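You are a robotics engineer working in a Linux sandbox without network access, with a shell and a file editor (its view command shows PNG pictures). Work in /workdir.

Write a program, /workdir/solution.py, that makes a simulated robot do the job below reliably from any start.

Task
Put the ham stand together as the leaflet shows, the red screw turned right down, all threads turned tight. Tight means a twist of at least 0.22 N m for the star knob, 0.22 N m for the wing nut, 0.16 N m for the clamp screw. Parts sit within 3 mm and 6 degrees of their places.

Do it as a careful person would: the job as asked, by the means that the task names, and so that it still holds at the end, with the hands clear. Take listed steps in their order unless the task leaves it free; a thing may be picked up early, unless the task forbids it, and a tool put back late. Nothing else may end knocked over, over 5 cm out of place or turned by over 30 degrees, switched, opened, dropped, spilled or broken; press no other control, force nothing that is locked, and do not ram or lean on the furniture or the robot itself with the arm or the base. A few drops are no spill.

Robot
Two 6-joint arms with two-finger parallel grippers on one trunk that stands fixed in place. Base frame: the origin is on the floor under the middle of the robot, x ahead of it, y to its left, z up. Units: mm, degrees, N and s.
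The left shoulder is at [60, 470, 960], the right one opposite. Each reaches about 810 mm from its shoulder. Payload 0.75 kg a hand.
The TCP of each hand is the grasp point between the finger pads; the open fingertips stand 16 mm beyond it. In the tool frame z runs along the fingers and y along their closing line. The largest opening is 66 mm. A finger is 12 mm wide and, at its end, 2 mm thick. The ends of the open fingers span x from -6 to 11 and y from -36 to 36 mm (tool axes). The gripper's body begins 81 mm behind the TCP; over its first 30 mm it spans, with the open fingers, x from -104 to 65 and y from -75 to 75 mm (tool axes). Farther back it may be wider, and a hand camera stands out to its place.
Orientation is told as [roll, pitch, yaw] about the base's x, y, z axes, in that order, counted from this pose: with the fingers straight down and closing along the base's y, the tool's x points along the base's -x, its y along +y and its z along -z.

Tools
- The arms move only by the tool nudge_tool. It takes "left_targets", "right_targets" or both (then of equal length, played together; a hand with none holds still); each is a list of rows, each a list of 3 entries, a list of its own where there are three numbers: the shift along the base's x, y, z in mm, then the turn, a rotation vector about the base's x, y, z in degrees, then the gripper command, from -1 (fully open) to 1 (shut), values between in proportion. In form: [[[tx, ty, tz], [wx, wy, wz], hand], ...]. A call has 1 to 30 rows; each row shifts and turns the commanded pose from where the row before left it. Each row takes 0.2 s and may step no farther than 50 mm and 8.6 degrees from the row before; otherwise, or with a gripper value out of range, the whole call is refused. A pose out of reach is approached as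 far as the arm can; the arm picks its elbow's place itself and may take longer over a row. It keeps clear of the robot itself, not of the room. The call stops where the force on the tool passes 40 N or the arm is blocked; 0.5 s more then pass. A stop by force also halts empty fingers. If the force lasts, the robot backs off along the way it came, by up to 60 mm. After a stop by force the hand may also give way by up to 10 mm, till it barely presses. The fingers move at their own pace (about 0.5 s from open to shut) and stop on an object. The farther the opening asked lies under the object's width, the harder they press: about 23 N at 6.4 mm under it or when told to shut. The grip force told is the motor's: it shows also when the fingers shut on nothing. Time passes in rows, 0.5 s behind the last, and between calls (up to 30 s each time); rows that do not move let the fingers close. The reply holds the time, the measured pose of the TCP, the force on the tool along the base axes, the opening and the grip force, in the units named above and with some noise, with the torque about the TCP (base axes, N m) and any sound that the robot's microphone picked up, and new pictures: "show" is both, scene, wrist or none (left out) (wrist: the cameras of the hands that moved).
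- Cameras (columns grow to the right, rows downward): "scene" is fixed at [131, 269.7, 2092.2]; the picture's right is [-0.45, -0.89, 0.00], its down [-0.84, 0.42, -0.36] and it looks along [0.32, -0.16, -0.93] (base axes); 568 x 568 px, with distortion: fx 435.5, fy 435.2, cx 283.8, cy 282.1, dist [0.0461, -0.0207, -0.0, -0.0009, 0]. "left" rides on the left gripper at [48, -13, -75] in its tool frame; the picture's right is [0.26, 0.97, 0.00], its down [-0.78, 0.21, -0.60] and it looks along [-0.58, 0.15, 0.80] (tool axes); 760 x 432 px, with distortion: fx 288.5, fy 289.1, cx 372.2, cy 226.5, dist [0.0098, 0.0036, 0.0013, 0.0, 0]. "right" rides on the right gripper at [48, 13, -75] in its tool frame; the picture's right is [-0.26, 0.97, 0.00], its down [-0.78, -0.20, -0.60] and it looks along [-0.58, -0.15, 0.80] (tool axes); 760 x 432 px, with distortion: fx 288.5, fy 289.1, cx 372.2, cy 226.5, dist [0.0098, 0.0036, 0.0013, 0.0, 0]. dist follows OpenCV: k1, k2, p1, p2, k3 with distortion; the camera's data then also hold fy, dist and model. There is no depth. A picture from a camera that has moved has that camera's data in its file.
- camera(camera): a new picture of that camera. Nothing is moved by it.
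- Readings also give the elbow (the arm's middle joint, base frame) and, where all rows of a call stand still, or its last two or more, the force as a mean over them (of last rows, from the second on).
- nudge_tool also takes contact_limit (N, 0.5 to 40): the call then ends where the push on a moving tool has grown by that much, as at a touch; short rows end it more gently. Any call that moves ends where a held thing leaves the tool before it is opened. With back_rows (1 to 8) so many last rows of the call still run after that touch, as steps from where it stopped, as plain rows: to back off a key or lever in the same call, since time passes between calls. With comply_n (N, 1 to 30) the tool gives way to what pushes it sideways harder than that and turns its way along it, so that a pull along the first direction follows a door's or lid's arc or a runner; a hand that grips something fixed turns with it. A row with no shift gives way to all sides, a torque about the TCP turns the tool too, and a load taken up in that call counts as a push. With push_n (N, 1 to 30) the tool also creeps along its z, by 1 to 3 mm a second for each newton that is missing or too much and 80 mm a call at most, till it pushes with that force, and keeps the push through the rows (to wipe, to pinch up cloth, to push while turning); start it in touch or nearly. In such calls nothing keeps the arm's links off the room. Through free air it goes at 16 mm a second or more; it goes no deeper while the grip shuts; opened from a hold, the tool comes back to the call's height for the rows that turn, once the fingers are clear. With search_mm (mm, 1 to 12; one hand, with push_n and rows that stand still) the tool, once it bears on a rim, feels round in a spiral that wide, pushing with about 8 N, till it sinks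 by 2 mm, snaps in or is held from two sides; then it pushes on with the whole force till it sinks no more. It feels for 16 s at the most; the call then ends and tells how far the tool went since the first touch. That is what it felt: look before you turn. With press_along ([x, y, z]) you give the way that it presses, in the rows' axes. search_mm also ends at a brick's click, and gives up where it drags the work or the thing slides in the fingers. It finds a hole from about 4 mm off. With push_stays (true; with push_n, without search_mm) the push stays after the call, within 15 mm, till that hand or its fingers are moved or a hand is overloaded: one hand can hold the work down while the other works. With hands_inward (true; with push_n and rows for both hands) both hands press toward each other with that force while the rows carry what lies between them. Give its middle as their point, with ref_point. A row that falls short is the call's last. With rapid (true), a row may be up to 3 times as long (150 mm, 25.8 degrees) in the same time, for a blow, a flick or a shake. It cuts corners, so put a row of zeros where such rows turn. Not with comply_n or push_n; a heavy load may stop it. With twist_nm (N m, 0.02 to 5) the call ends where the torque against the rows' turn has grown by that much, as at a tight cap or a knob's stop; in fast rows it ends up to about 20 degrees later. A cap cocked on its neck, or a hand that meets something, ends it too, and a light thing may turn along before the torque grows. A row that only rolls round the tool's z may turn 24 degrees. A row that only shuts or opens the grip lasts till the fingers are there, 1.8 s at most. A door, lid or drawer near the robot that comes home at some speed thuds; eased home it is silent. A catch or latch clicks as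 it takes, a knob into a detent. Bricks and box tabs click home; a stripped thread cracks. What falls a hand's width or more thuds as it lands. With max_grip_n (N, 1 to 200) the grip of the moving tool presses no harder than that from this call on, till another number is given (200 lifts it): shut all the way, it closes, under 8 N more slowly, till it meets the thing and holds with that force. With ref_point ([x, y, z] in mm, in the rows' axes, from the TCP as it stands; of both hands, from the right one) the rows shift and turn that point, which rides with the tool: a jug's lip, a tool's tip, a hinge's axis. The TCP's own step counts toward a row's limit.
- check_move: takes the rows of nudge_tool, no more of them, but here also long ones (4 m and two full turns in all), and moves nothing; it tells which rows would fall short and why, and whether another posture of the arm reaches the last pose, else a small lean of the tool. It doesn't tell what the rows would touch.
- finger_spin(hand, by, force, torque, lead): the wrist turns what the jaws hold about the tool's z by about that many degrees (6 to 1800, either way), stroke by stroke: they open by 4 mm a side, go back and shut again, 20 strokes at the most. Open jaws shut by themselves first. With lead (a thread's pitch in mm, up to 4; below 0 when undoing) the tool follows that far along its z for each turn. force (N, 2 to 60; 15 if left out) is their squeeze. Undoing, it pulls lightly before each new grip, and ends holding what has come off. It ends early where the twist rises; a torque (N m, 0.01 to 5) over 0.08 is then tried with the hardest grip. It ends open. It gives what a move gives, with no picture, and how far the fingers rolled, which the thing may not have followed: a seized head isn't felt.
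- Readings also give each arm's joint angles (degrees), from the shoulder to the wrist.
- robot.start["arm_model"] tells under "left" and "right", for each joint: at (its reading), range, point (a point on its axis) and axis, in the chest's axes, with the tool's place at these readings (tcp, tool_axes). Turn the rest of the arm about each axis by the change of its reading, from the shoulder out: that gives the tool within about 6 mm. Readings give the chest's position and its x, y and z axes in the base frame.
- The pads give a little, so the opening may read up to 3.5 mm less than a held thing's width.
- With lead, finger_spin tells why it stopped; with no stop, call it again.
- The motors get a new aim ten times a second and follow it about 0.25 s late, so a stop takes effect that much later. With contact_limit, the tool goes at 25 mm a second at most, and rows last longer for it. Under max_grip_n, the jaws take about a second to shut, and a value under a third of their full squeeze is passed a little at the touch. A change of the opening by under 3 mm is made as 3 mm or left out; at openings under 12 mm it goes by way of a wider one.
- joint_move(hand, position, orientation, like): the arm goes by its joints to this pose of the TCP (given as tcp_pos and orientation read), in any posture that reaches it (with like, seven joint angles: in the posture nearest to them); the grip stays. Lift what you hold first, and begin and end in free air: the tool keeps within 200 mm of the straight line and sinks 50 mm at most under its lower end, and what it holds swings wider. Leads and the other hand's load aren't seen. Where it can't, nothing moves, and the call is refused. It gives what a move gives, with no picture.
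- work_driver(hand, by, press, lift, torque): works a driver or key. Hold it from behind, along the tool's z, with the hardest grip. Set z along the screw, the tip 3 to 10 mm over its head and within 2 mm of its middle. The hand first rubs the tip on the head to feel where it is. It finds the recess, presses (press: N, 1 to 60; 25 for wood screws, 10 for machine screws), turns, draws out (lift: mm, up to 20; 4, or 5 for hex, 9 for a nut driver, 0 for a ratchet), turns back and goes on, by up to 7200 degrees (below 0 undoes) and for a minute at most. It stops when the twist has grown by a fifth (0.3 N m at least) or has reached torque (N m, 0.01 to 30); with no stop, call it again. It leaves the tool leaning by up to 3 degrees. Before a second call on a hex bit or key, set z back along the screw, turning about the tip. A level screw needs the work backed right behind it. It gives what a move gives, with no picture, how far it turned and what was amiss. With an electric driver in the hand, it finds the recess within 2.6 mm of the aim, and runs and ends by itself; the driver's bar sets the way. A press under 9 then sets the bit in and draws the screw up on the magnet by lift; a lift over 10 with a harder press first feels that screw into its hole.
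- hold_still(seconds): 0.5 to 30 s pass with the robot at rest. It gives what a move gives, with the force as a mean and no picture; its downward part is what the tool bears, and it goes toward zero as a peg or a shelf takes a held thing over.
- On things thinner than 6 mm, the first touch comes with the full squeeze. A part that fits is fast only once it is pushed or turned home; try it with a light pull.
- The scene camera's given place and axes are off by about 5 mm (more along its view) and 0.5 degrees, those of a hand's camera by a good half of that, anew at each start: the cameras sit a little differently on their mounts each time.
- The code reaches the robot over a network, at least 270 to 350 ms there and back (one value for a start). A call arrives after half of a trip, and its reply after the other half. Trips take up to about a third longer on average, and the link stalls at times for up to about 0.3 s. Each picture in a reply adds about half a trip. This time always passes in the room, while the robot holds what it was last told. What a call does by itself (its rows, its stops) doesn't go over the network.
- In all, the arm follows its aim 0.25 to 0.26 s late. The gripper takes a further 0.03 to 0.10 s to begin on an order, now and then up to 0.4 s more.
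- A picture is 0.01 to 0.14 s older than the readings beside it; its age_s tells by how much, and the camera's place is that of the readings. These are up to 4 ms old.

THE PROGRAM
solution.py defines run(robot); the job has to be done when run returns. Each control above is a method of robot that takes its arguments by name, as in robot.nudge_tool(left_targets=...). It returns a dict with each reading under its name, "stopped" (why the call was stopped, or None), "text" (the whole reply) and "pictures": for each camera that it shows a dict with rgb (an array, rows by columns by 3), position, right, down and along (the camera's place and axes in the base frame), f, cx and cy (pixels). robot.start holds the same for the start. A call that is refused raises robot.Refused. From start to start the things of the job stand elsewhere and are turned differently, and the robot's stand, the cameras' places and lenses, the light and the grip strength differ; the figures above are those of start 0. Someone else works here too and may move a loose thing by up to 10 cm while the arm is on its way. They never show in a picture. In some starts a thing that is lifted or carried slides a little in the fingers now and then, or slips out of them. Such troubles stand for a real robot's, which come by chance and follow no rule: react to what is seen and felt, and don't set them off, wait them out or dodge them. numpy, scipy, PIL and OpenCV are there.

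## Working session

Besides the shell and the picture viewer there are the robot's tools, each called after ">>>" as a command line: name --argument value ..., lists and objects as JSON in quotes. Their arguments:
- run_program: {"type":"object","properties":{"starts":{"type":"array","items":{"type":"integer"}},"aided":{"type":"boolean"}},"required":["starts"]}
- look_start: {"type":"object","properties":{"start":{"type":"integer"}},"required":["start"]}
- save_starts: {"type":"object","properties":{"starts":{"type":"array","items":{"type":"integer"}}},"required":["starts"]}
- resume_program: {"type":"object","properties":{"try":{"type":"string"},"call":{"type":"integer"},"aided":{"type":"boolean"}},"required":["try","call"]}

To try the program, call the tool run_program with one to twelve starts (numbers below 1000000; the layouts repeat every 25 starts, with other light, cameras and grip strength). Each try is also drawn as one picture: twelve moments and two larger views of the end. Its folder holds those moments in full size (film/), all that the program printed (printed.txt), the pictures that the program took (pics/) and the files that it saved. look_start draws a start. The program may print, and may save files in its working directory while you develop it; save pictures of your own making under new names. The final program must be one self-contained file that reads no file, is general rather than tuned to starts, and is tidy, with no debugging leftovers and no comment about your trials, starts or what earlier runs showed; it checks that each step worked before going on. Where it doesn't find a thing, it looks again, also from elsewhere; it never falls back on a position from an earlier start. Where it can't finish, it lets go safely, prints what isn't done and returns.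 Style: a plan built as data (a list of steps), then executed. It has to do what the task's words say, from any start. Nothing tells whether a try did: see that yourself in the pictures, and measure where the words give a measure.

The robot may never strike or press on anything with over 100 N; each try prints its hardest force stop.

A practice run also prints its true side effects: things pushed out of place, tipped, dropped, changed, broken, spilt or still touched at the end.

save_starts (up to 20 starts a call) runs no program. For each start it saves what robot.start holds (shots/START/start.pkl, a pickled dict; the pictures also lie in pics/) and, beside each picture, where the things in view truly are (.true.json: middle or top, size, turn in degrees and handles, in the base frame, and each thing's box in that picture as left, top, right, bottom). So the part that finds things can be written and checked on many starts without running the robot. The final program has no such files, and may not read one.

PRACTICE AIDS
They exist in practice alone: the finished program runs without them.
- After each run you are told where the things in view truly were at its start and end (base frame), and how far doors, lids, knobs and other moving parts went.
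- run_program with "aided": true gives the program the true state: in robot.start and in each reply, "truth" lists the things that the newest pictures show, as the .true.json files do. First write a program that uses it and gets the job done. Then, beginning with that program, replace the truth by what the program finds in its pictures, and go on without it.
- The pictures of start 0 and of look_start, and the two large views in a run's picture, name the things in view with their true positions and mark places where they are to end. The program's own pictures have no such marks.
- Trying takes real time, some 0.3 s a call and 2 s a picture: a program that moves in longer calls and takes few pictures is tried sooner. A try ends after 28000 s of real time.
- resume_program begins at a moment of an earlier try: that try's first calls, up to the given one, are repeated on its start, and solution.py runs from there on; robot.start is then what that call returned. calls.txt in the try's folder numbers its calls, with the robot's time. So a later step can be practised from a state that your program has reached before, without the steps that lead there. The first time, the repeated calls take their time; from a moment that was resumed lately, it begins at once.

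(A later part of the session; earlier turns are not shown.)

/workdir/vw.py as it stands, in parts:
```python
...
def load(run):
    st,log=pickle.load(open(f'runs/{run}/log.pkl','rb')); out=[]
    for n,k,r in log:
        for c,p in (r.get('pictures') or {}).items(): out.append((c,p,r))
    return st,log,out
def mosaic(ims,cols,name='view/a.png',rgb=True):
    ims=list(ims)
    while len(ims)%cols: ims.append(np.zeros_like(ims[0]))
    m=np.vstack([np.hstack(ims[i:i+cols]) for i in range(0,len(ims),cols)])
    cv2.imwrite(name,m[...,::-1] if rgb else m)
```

```bash
cd /workdir; cat lib0.py; cat src/00_head.py src/10_geometry.py
```

```text
import numpy as np, cv2, pickle, time
from scipy.spatial.transform import Rotation as Rot
R0=np.diag([-1.,1.,-1.])
def rpy(o): return Rot.from_euler('xyz',o,degrees=True).as_matrix()@R0
def rv(v): return Rot.from_rotvec(np.radians(v)).as_matrix()
def logv(R): return np.degrees(Rot.from_matrix(R).as_rotvec())
def project(p,X):
    X=np.atleast_2d(X)-p['position']
    x=X@p['right']/(X@p['along']); y=X@p['down']/(X@p['along'])
    k1,k2,p1,p2,k3=p['dist']; r=x*x+y*y; s=1+k1*r+k2*r*r+k3*r**3
    return np.c_[p['f']*(x*s+2*p1*x*y+p2*(r+2*x*x))+p['cx'],p['fy']*(y*s+p1*(r+2*y*y)+2*p2*x*y)+p['cy']]
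def ray(p,uv):
    K=np.array([[p['f'],0,p['cx']],[0,p['fy'],p['cy']],[0,0,1.]])
    n=cv2.undistortPoints(np.array(uv,float).reshape(-1,1,2),K,np.array(p['dist'],float)).reshape(-1,2)
    return n[:,:1]*p['right']+n[:,1:]*p['down']+p['along']
def onz(p,uv,z):
    d=ray(p,uv); return p['position']+d*((z-p['position'][2])/d[:,2:])
class B:
    def __init__(s,robot):
        s.r=robot; s.last=robot.start; s.grip={'left':-1,'right':-1}; s.log=[]
    def pose(s,h): return np.array(s.last[h+'_tcp_pos']),rpy(s.last[h+'_orientation'])
    def call(s,name,**k):
        r=getattr(s.r,name)(**k); s.last={**s.last,**r}; s.log.append((name,k,r)); return r
    def rel(s,h,d,w=(0,0,0),g=None,step=40,still=0,**k):
        if g is not None: s.grip[h]=g
        d=np.array(d,float); w=np.array(w,float)
        n=int(max(1,np.ceil(np.linalg.norm(d)/step),np.ceil(np.linalg.norm(w)/8)))
        rows=[[list(d/n),list(w/n),s.grip[h]]]*n+[[[0,0,0],[0,0,0],s.grip[h]]]*still
        for i in range(0,len(rows),30):
            r=s.call('nudge_tool',**{h+'_targets':rows[i:i+30]},**k)
            if r['stopped']: print('STOP',r['stopped']); break
        return r
    def goto(s,h,p,R,it=1,**k):
        for i in range(it):
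            p0,Rc=s.pose(h)
            r=s.rel(h,np.array(p)-p0,logv(R@Rc.T),**(k if i==it-1 else {a:b for a,b in k.items() if a!='show'}))
        return r
    def save(s,n='log.pkl'): pickle.dump((s.r.start,s.log),open(n,'wb'))
SIDE={'left':1.,'right':-1.}
def Rx(a): c,s=np.cos(a),np.sin(a); return np.array([[1,0,0],[0,c,-s],[0,s,c]])
def Ry(a): c,s=np.cos(a),np.sin(a); return np.array([[c,0,s],[0,1,0],[-s,0,c]])
def Rz(a): c,s=np.cos(a),np.sin(a); return np.array([[c,-s,0],[s,c,0],[0,0,1]])
def q6(h,j):
    m=-SIDE[h]; return np.radians([m*j[0],j[1],j[3],m*j[4],j[5],m*j[6]])
def fk(h,q):
    p=np.array([60,470*SIDE[h],960.]); R=Rz(q[0])@Ry(q[1]); p=p+R@[60,0,300]; R=R@Ry(q[2]); p=p+R@[0,0,300]
    R=R@Rz(q[3])@Ry(q[4])@Rz(q[5]); return p+R[:,2]*199.8,R
def slack(h,p,R): return 603-np.linalg.norm(p-R[:,2]*199.8-[60,470*SIDE[h],960])
def tool(az,tilt,roll=0): return Rz(np.radians(az))@Ry(np.radians(-tilt))@R0@Rz(np.radians(-roll))
def azim(h,p): return np.degrees(np.arctan2(p[1]-470*SIDE[h],p[0]-60))
def ik(h,p,R,like=None):
    w=p-R[:,2]*199.8-[60,470*SIDE[h],960]; a=np.hypot(60,300); o=np.arctan2(60,300); d=np.linalg.norm(w)
    q0=np.arctan2(w[1],w[0]); e=np.arccos(np.clip((d*d-a*a-300**2)/(2*a*300),-1,1))
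    q1=np.arctan2(np.hypot(w[0],w[1]),w[2])-np.arctan2(300*np.sin(e),a+300*np.cos(e))-o; q2=e+o
    W=(Rz(q0)@Ry(q1+q2)).T@R
    q=np.array([q0,q1,q2,np.arctan2(W[1,2],W[0,2]),np.arccos(np.clip(W[2,2],-1,1)),np.arctan2(W[2,1],-W[2,0])])
    if like is not None and like[4]<0: q[3]+=np.pi; q[4]*=-1; q[5]+=np.pi
    if like is not None: q=like+(q-like+np.pi)%(2*np.pi)-np.pi
    return q
def jac(h,q):
    p=np.array([60,470*SIDE[h],960.]); O=[p,p]; R=Rz(q[0]); A=[R[:,2],R[:,1],R[:,1]]; R=R@Ry(q[1]); p=p+R@[60,0,300]; O.append(p); R=R@Ry(q[2]); p=p+R@[0,0,300]
    O+=[p,p,p]; A.append(R[:,2]); R=R@Rz(q[3]); A.append(R[:,1]); R=R@Ry(q[4]); A.append(R[:,2]); t=p+R[:,2]*199.8
    return np.array(O),np.array(A),t
def grav(h,q):
    O,A,t=jac(h,q); ms=[(0.8,(O[1]+O[2])/2,2),(0.7,(O[2]+O[3])/2,3),(0.9,(O[3]+t)/2,6)]; tau=np.zeros(6)
    for m,c,n in ms:
        for j in range(n): tau[j]+=A[j]@np.cross(c-O[j],[0,0,-9.81*m])/1000
    return tau
import base64
import itertools
import zlib
from dataclasses import dataclass, field

import cv2
import numpy as np
from scipy.spatial import ConvexHull, cKDTree
from scipy.spatial.transform import Rotation

# ---------------------------------------------------------------------------------------------
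# Geometry. Poses are 4 x 4 matrices; lengths are mm. The world frame lies on the counter under
# the middle of the stand's board, x across the board away from the robot, y along it, z up.
# ---------------------------------------------------------------------------------------------
EX, EY, EZ = np.eye(3)
norm = np.linalg.norm


def unit(v):
    return v / np.maximum(norm(v, axis=-1, keepdims=True), 1e-12)


def turn(vector):
    """The rotation matrix of a rotation vector in degrees."""
    return cv2.Rodrigues(np.radians(np.asarray(vector, float)))[0]


def turn_vector(rotation):
    return np.degrees(Rotation.from_matrix(rotation[..., :3, :3]).as_rotvec())


def pose(position=(0, 0, 0), rotation=np.eye(3)):
    matrix = np.eye(4)
    matrix[:3, :3], matrix[:3, 3] = rotation, position
    return matrix


def spun(axis, degrees):
    return pose(rotation=turn(np.asarray(axis, float) * degrees))


def inverse(matrix):
    return pose(-matrix[:3, :3].T @ matrix[:3, 3], matrix[:3, :3].T)


def apply(matrix, points):
    return np.asarray(points, float) @ matrix[:3, :3].T + matrix[:3, 3]


def shifted(matrix, offset):
    return pose(matrix[:3, 3] + offset, matrix[:3, :3])


def about(point, vector):
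    """The motion that turns the world about a point by a rotation vector."""
    rotation = turn(vector)
    return pose(point - rotation @ point, rotation)


def blend(first, second, share):
    rotation = turn(share * turn_vector(second[:3, :3] @ first[:3, :3].T)) @ first[:3, :3]
    return pose(first[:3, 3] + share * (second[:3, 3] - first[:3, 3]), rotation)


def angle(a, b):
    return np.degrees(np.arccos(np.clip(np.sum(unit(a) * unit(b), axis=-1), -1, 1)))


def swing(a, b):
    """The shortest rotation vector that takes direction a to direction b."""
    axis = np.cross(a, b)
    if norm(axis) < 1e-9:
        axis = np.cross(a, EX if abs(a[0]) < 0.9 else EY)
    return unit(axis) * angle(a, b)


def heading(direction):
    return np.degrees(np.arctan2(direction[1], direction[0]))


def wrap(degrees, period=360):
    return (degrees + period / 2) % period - period / 2


def box(xs, ys, zs):
    return np.array(list(itertools.product(xs, ys, zs)), float)


def lathe(profile, at=(0, 0), sides=28):
    """A convex body of revolution from (radius, height) pairs."""
    a = np.arange(sides) * 2 * np.pi / sides
    grow = 2 / (1 + np.cos(np.pi / sides))
    return np.concatenate([np.c_[at[0] + grow * r * np.cos(a), at[1] + grow * r * np.sin(a), np.full(sides, z)]
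                           for r, z in profile])


def plate(outline, half):
    """A convex outline in the x-z plane, extruded to both sides along y."""
    return np.array([(x, y, z) for x, z in outline for y in (-half, half)], float)


def prism(outline, low, high):
    return np.array([(x, y, z) for x, y in outline for z in (low, high)], float)


def rounded(half_x, half_y, radius):
    a = np.radians(np.arange(0, 91, 22.5))
    return [(sx * (half_x - radius + radius * np.cos(t)), sy * (half_y - radius + radius * np.sin(t)))
            for sx in (-1, 1) for sy in (-1, 1) for t in a]


def copies(piece, count):
    return [apply(spun(EZ, 360 * k / count), piece) for k in range(count)]


def star(tip, valley, low, high):
    """A six-lobed grip."""
    edge = [(0, tip), (6, tip - 0.12 * (tip - valley)), (14, tip - 0.5 * (tip - valley)), (30, valley)]
    lobe = [(r * np.cos(np.radians(a)), s * r * np.sin(np.radians(a))) for a, r in edge for s in (-1, 1)]
    return copies(prism(lobe + [(0, 0)], low, high), 6)


def bore(x, radius, z, up, y=0.0):
    """The mouth of a round hole: its rim and the way it faces."""
    return lathe([(radius, z)], (x, y)), up * EZ


def through(xs, radius, height):
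    return [bore(x, radius, z, up) for x in xs for z, up in ((0, -1), (height, 1))]


def planes_of(piece):
    planes = ConvexHull(piece).equations
    return planes[np.unique(planes.round(5), axis=0, return_index=True)[1]]
```

View /workdir/start0/pics/000_scene.png

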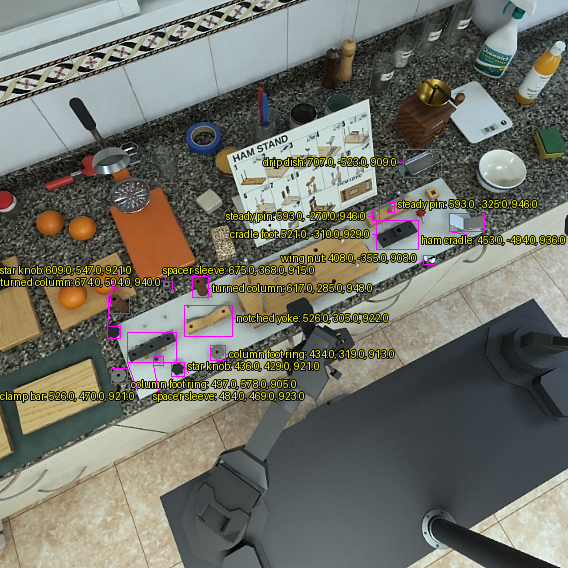

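```bash
cd /workdir; cat vw.py ba.py cal0.py fitkin.py; ls runs/006_start0 runs/006_start0/pics | head -30
```

```text
import cv2,numpy as np,pickle
def load(run):
    st,log=pickle.load(open(f'runs/{run}/log.pkl','rb')); out=[]
    for n,k,r in log:
        for c,p in (r.get('pictures') or {}).items(): out.append((c,p,r))
    return st,log,out
def mosaic(ims,cols,name='view/a.png',rgb=True):
    ims=list(ims)
    while len(ims)%cols: ims.append(np.zeros_like(ims[0]))
    m=np.vstack([np.hstack(ims[i:i+cols]) for i in range(0,len(ims),cols)])
    cv2.imwrite(name,m[...,::-1] if rgb else m)
from lib0 import *
from vw import *
import sys, scipy.sparse as sp, scipy.sparse.linalg as sl
def KD(p): return np.array([[p['f'],0,p['cx']],[0,p['fy'],p['cy']],[0,0,1.]]),np.array(p['dist'],float)
def camR(p):
    U,_,V=np.linalg.svd(np.c_[p['right'],p['down'],p['along']]); return U@V
def fmask(P):
    M={}
    for c in ('left','right'):
        st=[cv2.cvtColor(p['rgb'],cv2.COLOR_RGB2GRAY) for cc,p,r in P if cc==c]
        if st: M[c]=cv2.erode((np.percentile(st,75,axis=0)>62).astype(np.uint8),np.ones((9,9),np.uint8))
    return M
def feats(P,M):
    s=cv2.SIFT_create(4000,contrastThreshold=0.02); F=[]
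    for c,p,r in P:
        g=cv2.cvtColor(p['rgb'],cv2.COLOR_RGB2GRAY)
        k,d=s.detectAndCompute(g,M[c]); d=np.sqrt(d/d.sum(1,keepdims=True))
        uv=np.array([a.pt for a in k])-0.25; K,D=KD(p)
        F.append((cv2.undistortPoints(uv.reshape(-1,1,2),K,D).reshape(-1,2),d))
    return F
def tracks(P,F):
    par={}
    def find(a):
        while par.setdefault(a,a)!=a: par[a]=par[par[a]]; a=par[a]
        return a
    for i in range(len(P)):
        for j in range(i):
            S=F[i][1]@F[j][1].T; a=S.argmax(1); best=S[np.arange(len(S)),a]; back=S.argmax(0); S[np.arange(len(S)),a]=0
            ok=(np.sqrt(np.maximum(2-2*best,0))<0.8*np.sqrt(2-2*S.max(1)))&(back[a]==np.arange(len(a)))
            ii=np.nonzero(ok)[0]; jj=a[ii]
            if len(ii)<20: continue
            E,m=cv2.findEssentialMat(F[i][0][ii],F[j][0][jj],np.eye(3),cv2.RANSAC,0.999,1/288)
            if E is None or m.sum()<18: continue
            for x,y in zip(ii[m[:,0]>0],jj[m[:,0]>0]): par[find((i,x))]=find((j,y))
    T={}
    for a in list(par): T.setdefault(find(a),[]).append(a)
    return [t for t in T.values() if len({a[0] for a in t})==len(t) and len(t)>=3]
def tri(C,R,ci,xy,pi,n):
    d=np.einsum('nij,nj->ni',R[ci],np.c_[xy,np.ones(len(xy))]); d/=np.linalg.norm(d,axis=1)[:,None]
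    A=np.eye(3)-d[:,:,None]*d[:,None]; H=np.zeros((n,3,3)); b=np.zeros((n,3))
    np.add.at(H,pi,A); np.add.at(b,pi,np.einsum('nij,nj->ni',A,C[ci]))
    return np.linalg.solve(H+1e-9*np.eye(3),b[...,None])[...,0],np.linalg.eigvalsh(H)[:,0]
def skew(v):
    S=np.zeros(v.shape[:-1]+(3,3)); S[...,0,1]=-v[...,2];S[...,0,2]=v[...,1];S[...,1,0]=v[...,2];S[...,1,2]=-v[...,0];S[...,2,0]=-v[...,1];S[...,2,1]=v[...,0]; return S
def bundle(P,F,T):
    C0=np.array([p['position'] for c,p,r in P]); Q0=np.array([camR(p) for c,p,r in P]); C=C0.copy(); R=Q0.copy(); m=len(P)
    ci=np.array([a[0] for t in T for a in t]); xy=np.array([F[a[0]][0][a[1]] for t in T for a in t]); pi=np.array([k for k,t in enumerate(T) for a in t]); n=len(T)
    for sc in [30,20,12,8,5,3,2,1.5,1,1,.7,.7,.7,.7,.7,.7]:
        if sc>1 : X,ev=tri(C,R,ci,xy,pi,n)
        D=X[pi]-C[ci]; Y=np.einsum('nji,nj->ni',R[ci],D); z=Y[:,2]
        e=(Y[:,:2]/z[:,None]-xy)*288; bad=np.zeros(n,bool); bad[pi[z<30]]=True; bad|=ev<0.003
        w=(~bad[pi])/(1+(e**2).sum(1)/sc**2)**1.5/(0.5*sc)**2
        J=np.zeros((len(z),2,3)); J[:,0,0]=J[:,1,1]=1/z; J[:,:,2]=-Y[:,:2]/z[:,None]**2; J=288*J@R[ci].transpose(0,2,1)
        Jc=np.concatenate([-J,J@skew(D)],2)
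        Hx=np.zeros((n,3,3)); np.add.at(Hx,pi,w[:,None,None]*J.transpose(0,2,1)@J); Hx+=1e-5*np.eye(3); gx=np.zeros((n,3)); np.add.at(gx,pi,w[:,None]*np.einsum('nij,ni->nj',J,e))
        Hc=np.zeros((m,6,6)); np.add.at(Hc,ci,w[:,None,None]*Jc.transpose(0,2,1)@Jc); gc=np.zeros((m,6)); np.add.at(gc,ci,w[:,None]*np.einsum('nij,ni->nj',Jc,e))
        pw=np.array([1/8**2]*3+[1/.06**2]*3); Hc+=np.diag(pw); gc+=pw*np.c_[C-C0,Rot.from_matrix(R@Q0.transpose(0,2,1)).as_rotvec()]
        Wb=w[:,None,None]*Jc.transpose(0,2,1)@J
        W=sp.coo_matrix((Wb.ravel(),(np.broadcast_to((ci*6)[:,None,None]+np.arange(6)[:,None],Wb.shape).ravel(),np.broadcast_to((pi*3)[:,None,None]+np.arange(3),Wb.shape).ravel())),shape=(6*m,3*n)).tocsr()
        Hi=sp.block_diag(np.linalg.inv(Hx)).tocsr()
        S=sp.block_diag(Hc).toarray()-(W@Hi@W.T).toarray(); dc=-np.linalg.solve(S,gc.ravel()-W@Hi@gx.ravel())
        X=X-(Hi@(gx.ravel()+W.T@dc)).reshape(-1,3); dc=dc.reshape(-1,6); C+=dc[:,:3]; R=Rot.from_rotvec(dc[:,3:]).as_matrix()@R
    en=np.linalg.norm(e,axis=1); good=(en<1.5)&~bad[pi]
    print('tracks',n,'median',np.median(en),'inl',good.mean())
    ok=np.bincount(pi,good,n)>=3
    return C,R,X[ok],np.bincount(ci,good,m)
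if __name__=='__main__':
    st,log,P=load(sys.argv[1]); M=fmask(P); F=feats(P,M); T=tracks(P,F); C,R,X,cnt=bundle(P,F,T)
    # level on the granite
    g=X[(abs(X[:,2]-900)<25)&(X[:,0]<900)&(X[:,0]>380)]; w=np.ones(len(g))
    for s in [10,5,3,2,1,1,.5,.5]:
        A=np.c_[g[:,:2]-[550,0],np.ones(len(g))]; c=np.linalg.lstsq(A*w[:,None],g[:,2]*w,rcond=None)[0]; w=1/(1+((A@c-g[:,2])/s)**2)
    print('plane',np.degrees(c[:2]),c[2],np.median(abs(A@c-g[:,2])))
    pickle.dump((C,R,X,cnt),open(f'runs/{sys.argv[1]}/ba.pkl','wb'))
    np.set_printoptions(suppress=True,linewidth=200)
    for i,(c,p,r) in enumerate(P):
        E=R[i]@camR(p).T; tcp=C[i]+E@(r[c+'_tcp_pos']-p['position']); Rt=rpy(r[c+'_orientation'])
        print(i,c[0],int(cnt[i]),np.round(r[c+'_joint angles']).astype(int)[[0,1,3,4,5,6]],(tcp-r[c+'_tcp_pos']).round(1),logv(E).round(1),(Rt.T@logv(E)).round(1))
from meas import *
from scipy.optimize import least_squares
np.set_printoptions(suppress=True,linewidth=200,precision=2)
CAL={}
def rq(h,r): return ik(h,np.array(r[h+'_tcp_pos']),rpy(r[h+'_orientation']),q6(h,r[h+'_joint angles']))
for h in SIDE:
    I=[i for i,(c,p,r) in enumerate(P) if c==h and cnt[i]>40]
    mp=np.mean([rpy(P[i][2][h+'_orientation']).T@(P[i][1]['position']-P[i][2][h+'_tcp_pos']) for i in I],0)
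    mR=Rot.from_matrix([rpy(P[i][2][h+'_orientation']).T@camR(P[i][1]) for i in I]).mean().as_matrix()
    def res(a):
        o=[]
        for i in I:
            p,Rt=fk(h,rq(h,P[i][2])+np.radians(a[:6])); o.append(np.r_[p+Rt@(mp+a[6:9])+a[12:15]-Cg[i],3*logv(Rt@rv(a[9:12])@mR@Rg[i].T)])
        return np.r_[np.ravel(o),a*np.array([.1]*6+[.05]*3+[1.5]*3+[.1]*3)]
    s=least_squares(res,np.zeros(15)); a=s.x; print(h,mp,a,res(a)[:-15].reshape(-1,6).std(0)); CAL[h]=(a,mp+a[6:9],rv(a[9:12])@mR)
def truepose(h,r):
    a=CAL[h][0]; p,R=fk(h,rq(h,r)+np.radians(a[:6])); return p+a[12:15],R
def truecam(h,r,pic):
    p,R=truepose(h,r); Q=R@CAL[h][2]; return dict(pic,position=p+R@CAL[h][1],right=Q[:,0],down=Q[:,1],along=Q[:,2])
if __name__=='__main__':
    pickle.dump(CAL,open('cal0.pkl','wb'))
    _,lg,_=load('007_start0'); ims=[]; n=0
    for nm,k,r in lg:
        if nm!='camera': last=r; continue
        V.append(truecam('right',last,r['pictures']['right'])); p,R=truepose('left',last); d=R.T@(p-V[-1]['position']); n+=1
        if n in (1,7): ims.append(rect(len(V)-1,p+R@[-20,0,-85],R[:,0],-R[:,2],210,220,4,gain=2.5))
        if n in (3,5): ims.append(rect(len(V)-1,p+R@[0,0,-85],R[:,1],-R[:,2],210,220,4,gain=2.5))
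    mosaic(ims,2)
from ba import *
from scipy.optimize import least_squares
np.set_printoptions(suppress=True,linewidth=200,precision=2)
run=sys.argv[1]; st,log,P=load(run); C,R,X,cnt=pickle.load(open(f'runs/{run}/ba.pkl','rb'))
D=[]; prev={h:q6(h,st[h+'_joint angles']) for h in SIDE}; i=0; dirs={h:np.zeros(6) for h in SIDE}
for n,k,r in log:
    for h in SIDE:
        q=ik(h,np.array(r[h+'_tcp_pos']),rpy(r[h+'_orientation']),q6(h,r[h+'_joint angles']))
        dirs[h]=np.clip(dirs[h]+(q-prev[h])/0.01,-1,1); prev[h]=q
    for c,p in (r.get('pictures') or {}).items():
        Rt=rpy(r[c+'_orientation']); 
        if cnt[i]>40: D.append((c,prev[c],dirs[c].copy(),Rt.T@(p['position']-r[c+'_tcp_pos']),Rt.T@camR(p),C[i],R[i],grav(c,prev[c])))
        i+=1
print(D[0][3],D[3][3],D[-1][3])
def res(x,use,raw=False):
    out=[]
    for c,q,d,mp,mR,Ci,Ri,g in D:
        a=x[7:].reshape(2,-1)[int(c=='right')]*use
        p,Rt=fk(c,q+np.radians(a[:6]+a[12:18]*g+a[18:24]*d+a[24:30]*np.tanh(g/0.05)))
        pc=p+Rt@(mp+a[6:9]); Rc=Rt@rv(a[9:12])@mR
        G=rv(x[3:6]); Cg=G@(Ci-[500,0,1000])*(1+x[6]/100)+[500,0,1000]+x[:3]
        out.append(np.r_[pc-Cg,logv(Rc@(G@Ri).T)*3])
    if raw: return np.array(out)
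    return np.r_[np.ravel(out),x*0.03]
for name,idx in [('off+mount',range(12)),('+grav',range(18)),('+backlash',range(24)),('+gsign',range(30))]:
    use=np.zeros(30); use[list(idx)]=1
    s=least_squares(res,np.zeros(67),args=(use,)); e=res(s.x,use,True)
    print(name,e.std(0)/[1,1,1,3,3,3],'gauge',s.x[:7]); print(s.x[7:].reshape(2,-1)[:,list(idx)])
runs/006_start0:
ba.pkl
calls.txt
film
film.png
log.pkl
pics
printed.txt
solution.py

runs/006_start0/pics:
000_left.json
000_left.png
000_right.json
000_right.png
000_scene.json
000_scene.png
002_left.json
002_left.png
003_left.json
003_left.png
005_left.json
005_left.png
008_left.json
008_left.png
009_left.json
009_left.png
011_left.json
011_left.png
014_left.json
```

```bash
cd /workdir; cat dims.py meas.py tab.py; cat boards.json; cat shots/0/*scene*.true.json | head -c 2500; ls shots/0
```

```text
from meas import *
V0=V
exec(open('src/00_head.py').read()+open('src/10_geometry.py').read())
from scipy.ndimage import map_coordinates
np.set_printoptions(suppress=True,linewidth=200,precision=2)
FM={c:cv2.erode(m,np.ones((9,9))) for c,m in fmask(P).items()}
IM=[cv2.GaussianBlur(np.sqrt(v['rgb'].astype('f')/255),(0,0),.7) for v in V]
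def samples(pieces,rims,T,i,step=3):
    v=V[i]; W=[apply(T,p) for p in pieces]; off=np.cumsum([0]+[len(p) for p in pieces+[r for r,n in rims]])
    if min(((w-v['position'])@v['along']).min() for w in W)<25: return None
    U=[project(v,w) for w in W]; out=[]; H=[]
    if max(abs(u).max() for u in U)>2500: return None
    for k,u in enumerate(U):
        h=cv2.convexHull(u.astype('f'),returnPoints=False)[:,0]; H.append(u[h])
        for a,b in zip(h,np.roll(h,-1)):
            n=int(np.linalg.norm(u[a]-u[b])/step+np.random.rand())
            out+=[(off[k]+a,off[k]+b,(j+.5)/n,k) for j in range(n)]
    for k,(r,nn) in enumerate(rims):
        w=apply(T,r)
        if unit(v['position']-w.mean(0))@(T[:3,:3]@nn)>.3: out+=[(off[len(W)+k]+a,off[len(W)+k]+(a+1)%len(r),t,-1) for a in range(len(r)) for t in ([.5] if len(r)>4 else np.linspace(.15,.85,10))]
    if not out: return None
    S=np.array(out); A=apply(T,np.vstack(pieces+[r for r,n in rims])); a,b=A[S[:,0].astype(int)],A[S[:,1].astype(int)]
    X=a+(b-a)*S[:,2:3]; uv=project(v,X); t=unit(project(v,X+unit(b-a)*.1)-uv); n=np.c_[t[:,1],-t[:,0]]
    ok=(uv>8).all(1)&(uv<[750,423]).all(1); ok[ok]=FM[P[i][0]][uv[ok,1].astype(int),uv[ok,0].astype(int)]>0
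    for j in np.nonzero(ok&(S[:,3]>=0))[0]:
        if any(cv2.pointPolygonTest(h.astype('f'),tuple(map(float,uv[j]+n[j]*1.5)),False)>0 for h in H): ok[j]=False
    return S[ok],uv[ok],n[ok]
def fitdims(fn,par,insts,views=None,far=330,ranges=(7,5,4,3,2,2),pw=1.,freepose=True):
    par=np.array(par,float); p0=par.copy(); insts=[T.copy() for T in insts]
    for it,rg in enumerate(ranges):
        pieces,rims=fn(par); obs=[]
        for m,T in enumerate(insts):
            for i in (views or range(55)):
                if cnt[i]<30 or np.linalg.norm(V[i]['position']-T[:3,3])>far: continue
                s=samples(pieces,rims,T,i)
                if s is None or len(s[0])<8: continue
                S,uv,n=s; d=np.arange(-rg-1,rg+1.01,.25); Q=uv[:,None]+n[:,None]*d[:,None]; tt=np.c_[-n[:,1],n[:,0]][:,None]
                prof=np.mean([cv2.remap(IM[i],(Q+tt*k)[...,0].astype('f'),(Q+tt*k)[...,1].astype('f'),cv2.INTER_CUBIC) for k in (-1.5,0,1.5)],0)
                g=np.linalg.norm(prof[:,4:]-prof[:,:-4],axis=2); d=d[2:-2]; j=(g*np.exp(-.5*(d/rg)**2)).argmax(1)
                for _ in range(4):
                    j=np.clip(j,1,len(d)-2); r=np.arange(len(j)); j=j+np.stack([g[r,j-1],g[r,j],g[r,j+1]]).argmax(0)-1
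                obs.append((m,i,S,uv+n*d[j][:,None],n,np.minimum(g[r,j]/.05,1)*(j>0)*(j<len(d)-1)))
        def res(x):
            pc,rm=fn(par+x[:len(par)]); A0=np.vstack(pc+[r for r,n in rm]); o=[]
            for m,i,S,q,n,w in obs:
                y=x[len(par)+6*m:][:6]; A=apply(shifted(about(insts[m][:3,3],y[3:])@insts[m],y[:3]),A0); a,b=A[S[:,0].astype(int)],A[S[:,1].astype(int)]
                o.append(((project(V[i],a+(b-a)*S[:,2:3])-q)*n).sum(1))
            return np.concatenate(o)
        N=len(par)+6*len(insts); r0=res(np.zeros(N)); J=np.array([(res(e*.01)-r0)/.01 for e in np.eye(N)]).T; w0=np.concatenate([o[5] for o in obs]); x=np.zeros(N)
        reg=np.r_[np.full(len(par),pw*(300 if it<1 else 3)),np.tile([1,1,1]+([.3]*3 if freepose else [1e5,1e5,.3]),len(insts))]
        for _ in range(6):
            w=w0/(1+((r0+J@x)/(rg/4))**2); x=-np.linalg.solve(J.T@(J*w[:,None])+np.diag(reg),J.T@(w*r0)+reg*np.r_[par-p0,np.zeros(N-len(par))])
        par+=x[:len(par)]
        for m in range(len(insts)): y=x[len(par)+6*m:][:6]; insts[m]=shifted(about(insts[m][:3,3],y[3:])@insts[m],y[:3])
    print(fn.__name__,par,'n',len(r0),'med',np.median(abs(r0+J@x)).round(2),[(T[:3,3].round(1).tolist(),turn_vector(T).round(1).tolist()) for T in insts]); return par,insts
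def overlay(fn,par,T,i,k=4,sz=100):
    pc,rm=fn(par); c=project(V[i],apply(T,np.vstack(pc)).mean(0))[0]; M=np.array([[k,0,(sz/2-c[0])*k],[0,k,(sz/2-c[1])*k]])
    im=cv2.warpAffine(np.clip(V[i]['rgb']*1.4,0,255).astype(np.uint8),M,(int(sz*k),int(sz*k)),flags=cv2.INTER_CUBIC); s=samples(pc,rm,T,i,2)
    if s is not None:
        for u in s[1]*k+M[:,2]: cv2.circle(im,(int(u[0]*8),int(u[1]*8)),8,(0,255,0),-1,cv2.LINE_AA,3)
    return im
def at(x,y,z,yaw=0): return pose((x,y,z),turn((0,0,yaw)))
def ring(p): return [lathe([(p[0],0),(p[0],p[1])])],through([0],p[2],p[1])
def column(p): return [lathe([(p[0],0),(p[0],p[1]),(p[2],p[3])]),lathe([(p[2],p[3]),(p[4],22),(p[5],30),(p[6],40),(p[7],52),(p[8],p[9])]),lathe([(p[8],p[9]),(p[0],p[10]),(p[0],80)])],through([0],p[11],80)
def yoke(p): return copies(plate([(p[0],0),(p[0],p[1]),(p[2],p[1]),(p[3],p[4]),(p[3],0)],p[5]),2)+[box((-p[3],p[3]),(-p[5],p[5]),(0,p[4]))],through([-p[6],p[6]],p[7],p[1])
def foot(p): return [box((-60,60),(-22,22),(0,p[0])),box((-p[1],p[1]),(-p[1],p[1]),(p[0],28))],through([-p[2],p[2]],p[3],p[0])+[(np.array([(1,1,0),(-1,1,0),(-1,-1,0),(1,-1,0)])*p[4]+[0,0,28],EZ)]
def knob(p): return [lathe([(p[0],0),(p[0],p[1])])]+star(p[2],p[3],p[1],p[4]),[]
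def screw(p): return [lathe([(p[5]-.8,-p[6]),(p[5],.8-p[6]),(p[5],0)]),lathe([(p[0],0),(p[0],p[1])])]+star(p[2],p[3],p[1],p[4]),[]
def nut(p): return [lathe([(p[0],0),(p[1],p[2])])]+copies(plate([(6,p[4])]+list(np.reshape(p[5:],(-1,2))),p[3]),2),[bore(0,4,0,-1)]
def cradle(p): return [box((-6,6),(-6,6),(0,p[0]))]+copies(plate([(0,p[0]),(p[1],p[2]),(p[3],p[4]),(0,p[5])],p[6]),2),[]
def dish(p): return [np.vstack([prism(rounded(p[0],p[1],p[2]),p[5],18),prism(rounded(p[3],p[4],p[2]),0,0)[::2]])],[]
def board(p): return [box((-p[0],p[0]),(-p[1],p[1]),(-p[2],0))],[bore(s*p[3],6.6,0,1,p[4]) for s in(-1,1)]+[(np.array([(p[5],p[6],0),(-p[5],p[6],0),(-p[5],p[7],0),(p[5],p[7],0)]),EZ)]
if __name__=='__main__':
    ims=[]
    def go(fn,par,insts,show=(),k=4,sz=100,**kw):
        par,T=fitdims(fn,par,insts,**kw)
        for m,i,z in show: ims.append(overlay(fn,par,T[m],i,3.3/z,100*z)[:328,:328])
        return par,T
    go(ring,[19,10,4.6],[at(434,319,908),at(497,578,900)],freepose=False)
    go(column,[14.5,12,11.8,14.5,13.8,14.5,14,12.8,11.5,65,68,4.6],[at(617,285,908),at(674,504,900)],[(0,8,1.6)],freepose=False)
    go(yoke,[64,28,32,10,11,13,47.5,4.8],[at(526,305,908,90)],freepose=False)
    go(foot,[8,12,44,4.8,6.5],[at(520,-311,915,90)],[(0,45,2)],freepose=False)
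    go(knob,[9,16,17,12.5,27],[at(436,429,908,-96),at(609,547,908,161)],[(0,5,1.3),(0,22,1)],freepose=False)
    go(cradle,[24,50,52,48,56,28,19],[at(452,-495,908,56)],[(0,30,2),(0,28,2.4),(0,29,2.4)],freepose=False)
    go(dish,[55,28,6,53,26,3],[at(706,-524,900,92)],[(0,31,2.2),(0,36,3)],freepose=False)
    go(board,[200,78,22,55,-66,29.5,87,-27],[at(523,3,931)],far=480,freepose=False)
    a=unit(np.array([.95,-.28,.2])); go(screw,[8,8,16,12,18,4,28],[pose((543,-408,918),turn(swing(EZ,a))@turn((0,0,20)))],[(0,36,1.6),(0,39,1.2),(0,38,1.6)],ranges=(12,10,8,7,5,4,3,2,2))
    a=unit(np.array([.62,-.78,0])); x=np.cross(a,EZ)
    go(nut,[8,8,10,1.5,.5,11,1,18,8,20,15,18,19,14,19.5,7,10],[pose((402,-348,908),np.c_[x,np.cross(a,x),a])],[(0,46,1.1),(0,47,1.1),(0,48,1.1)],far=220,ranges=(9,7,5,4,3,2,2))
    mosaic(ims,5)
from ba import *
st,log,P=load('006_start0'); C,R,X,cnt=pickle.load(open('runs/006_start0/ba.pkl','rb'))
def gauge(x):
    G=rv(x[3:6]); f=lambda c:(c-[500,0,1000])@G.T*(1+x[6]/100)+[500,0,1000]+x[:3]
    return f(C),G@R,f(X)
x=np.array([-2.11,-2.37,0.44,-0.12,-0.02,0.16,0.67])
for it in range(3):
    Cg,Rg,Xg=gauge(x)
    g=Xg[(abs(Xg[:,2]-900)<25)&(Xg[:,0]<900)&(Xg[:,0]>380)]; w=np.ones(len(g))
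    for s in [10,5,3,2,1,1,.5,.5]:
        A=np.c_[g[:,:2]-[500,0],np.ones(len(g))]; c=np.linalg.lstsq(A*w[:,None],g[:,2]*w,rcond=None)[0]; w=1/(1+((A@c-g[:,2])/s)**2)
    x[2]-=c[2]-900; x[3]-=np.degrees(c[1]); x[4]+=np.degrees(c[0])
Cg,Rg,Xg=gauge(x)
V=[dict(p,position=Cg[i],right=Rg[i][:,0],down=Rg[i][:,1],along=Rg[i][:,2]) for i,(c,p,r) in enumerate(P)]
def rect(i,o,u,v,w,h,k=6,gain=1.3,grid=10):
    a,b=np.meshgrid((np.arange(int(w*k))+.5)/k-w/2,h/2-(np.arange(int(h*k))+.5)/k)
    uv=project(V[i],(np.array(o)+a[...,None]*np.array(u)+b[...,None]*np.array(v)).reshape(-1,3)).reshape(*a.shape,2).astype('f')
    im=cv2.remap(V[i]['rgb'],uv[...,0],uv[...,1],cv2.INTER_CUBIC); im=(255*np.clip(im/255*gain,0,1)**.8).astype(np.uint8); ov=im.copy()
    for t in range(-300,301,grid):
        X_=int((t+w/2)*k); Y_=int((h/2-t)*k); col=(255,0,0) if t==0 else (0,255,255)
        cv2.line(ov,(X_,0),(X_,im.shape[0]),col,1); cv2.line(ov,(0,Y_),(im.shape[1],Y_),col,1)
    im=cv2.addWeighted(im,.72,ov,.28,0); cv2.putText(im,str(i),(3,14),0,.5,(255,255,0),1); return im
def best(o,n=3,normal=None):
    s=[]
    for i,p in enumerate(V):
        uv=project(p,o)[0]; d=np.array(o)-p['position']; z=d@p['along']
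        free=uv[1]<130 or (300<uv[0]<450)
        if z>30 and 30<uv[0]<730 and 20<uv[1]<410 and free and cnt[i]>30:
            s.append((z/(max(.05,-(d@normal)/np.linalg.norm(d)) if normal is not None else 1),i))
    return [i for _,i in sorted(s)[:n]]
def side(i,o,w,h,k=6,**kw):
    d=np.array(o)-V[i]['position']; u=np.cross(d,[0,0,1]); return rect(i,o,u/np.linalg.norm(u),[0,0,1],w,h,k,**kw)
if __name__=='__main__':
    print(x)
    Z=np.array([0,0,1.]); ims=[]
    for o in [(434,319,918),(484,469,938),(617,285,988),(526,352.5,936),(526,257.5,936),(526,422.5,927),(526,470,927),(436,429,935),(521,-310,943),(521,-354,923),(593,-380,932),(593,-325,976),(476,-139,930),(465,-57,930)]:
        for i in best(o,2,Z): ims.append(rect(i,o,[0,-1,0],[1,0,0],44,44,5.5,grid=5))
    mosaic(ims,7)
import json,glob,collections
D=collections.defaultdict(list)
for s in range(28):
    seen={}
    for c in ['scene','left','right']:
        for t in json.load(open(f'shots/{s}/pics/000_{c}.true.json'))['things']:
            seen[(t['name'],tuple(t['centre']))]=t
    for t in seen.values(): D[t['name']].append((s,t))
for n,l in D.items():
    print('==',n,l[0][1]['size'], len(l), [k for k in l[0][1] if k not in('name','centre','size','yaw','tilt','foot_top_z','box')])
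    print('; '.join(f"{s}:{[int(x) for x in t['centre']]} y{int(t['yaw'])} t{t['tilt']}".replace(' ','') for s,t in l))
{"0": [521.0, 5.0], "1": [471.0, 5.0], "2": [421.0, 105.0], "3": [471.0, 55.0], "4": [421.0, -45.0], "5": [421.0, 105.0], "6": [421.0, 105.0], "7": [571.0, 55.0], "8": [471.0, 5.0], "9": [421.0, 5.0], "10": [471.0, 105.0], "11": [371.0, 105.0], "12": [471.0, 5.0], "13": [521.0, -45.0], "14": [421.0, 105.0], "15": [421.0, 105.0], "16": [521.0, -45.0], "17": [421.0, 55.0], "18": [471.0, 5.0], "19": [371.0, 205.0], "20": [421.0, 55.0], "21": [521.0, 5.0], "22": [521.0, 55.0], "23": [471.0, 5.0], "24": [421.0, 105.0]}pics
start.pklcat: 'shots/0/*scene*.true.json': No such file or directory
```

```bash
cd /workdir; rm -f view/*.png; python -c "
from vw import *
st,log,P=load('006_start0')
mosaic([P[i][1]['rgb'] for i in (8,12,22,30,39,45)],2)
import json
print(json.dumps(json.load(open('shots/0/pics/000_scene.true.json')))[:1200])
"; cat runs/007_start0/calls.txt | head -5
```

```text
{"time_s": 0.0, "things": [{"name": "column foot ring", "centre": [497.0, 578.0, 905.0], "size": [38.0, 38.0, 10.0], "yaw": 91.0, "tilt": 0, "foot_top_z": [900.0, 910.0], "box": [111, 368, 127, 383]}, {"name": "turned column", "centre": [617.0, 285.0, 948.0], "size": [29.0, 29.0, 80.0], "yaw": 126.0, "tilt": 0, "foot_top_z": [908.0, 988.0], "box": [192, 276, 208, 297]}, {"name": "spacer sleeve", "centre": [484.0, 469.0, 923.0], "size": [18.0, 18.0, 30.0], "yaw": -99.0, "tilt": 0, "foot_top_z": [908.0, 938.0], "box": [153, 356, 163, 365]}, {"name": "steady pin", "centre": [593.0, -270.0, 946.0], "size": [12.0, 12.0, 60.0], "yaw": -90.0, "tilt": 0, "foot_top_z": [916.0, 976.0], "box": [372, 209, 379, 220]}, {"name": "column foot ring", "centre": [434.0, 319.0, 913.0], "size": [38.0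, 38.0, 10.0], "yaw": -81.0, "tilt": 0, "foot_top_z": [908.0, 918.0], "box": [210, 345, 225, 360]}, {"name": "turned column", "centre": [674.0, 504.0, 940.0], "size": [29.0, 29.0, 80.0], "yaw": -53.0, "tilt": 0, "foot_top_z": [900.0, 980.0], "box": [108, 293, 129, 313]}, {"name": "spacer sleeve", "centre": [675.0, 368.0, 915.0], "size": [18.0, 18.0, 30.0], "yaw": 122.0, "tilt": 0, "foot_top_z": [900.0, 930.
1 2.2 s nudge_tool
2 4.5 s nudge_tool
3 5.9 s nudge_tool
4 8.0 s nudge_tool
5 10.4 s nudge_tool
```

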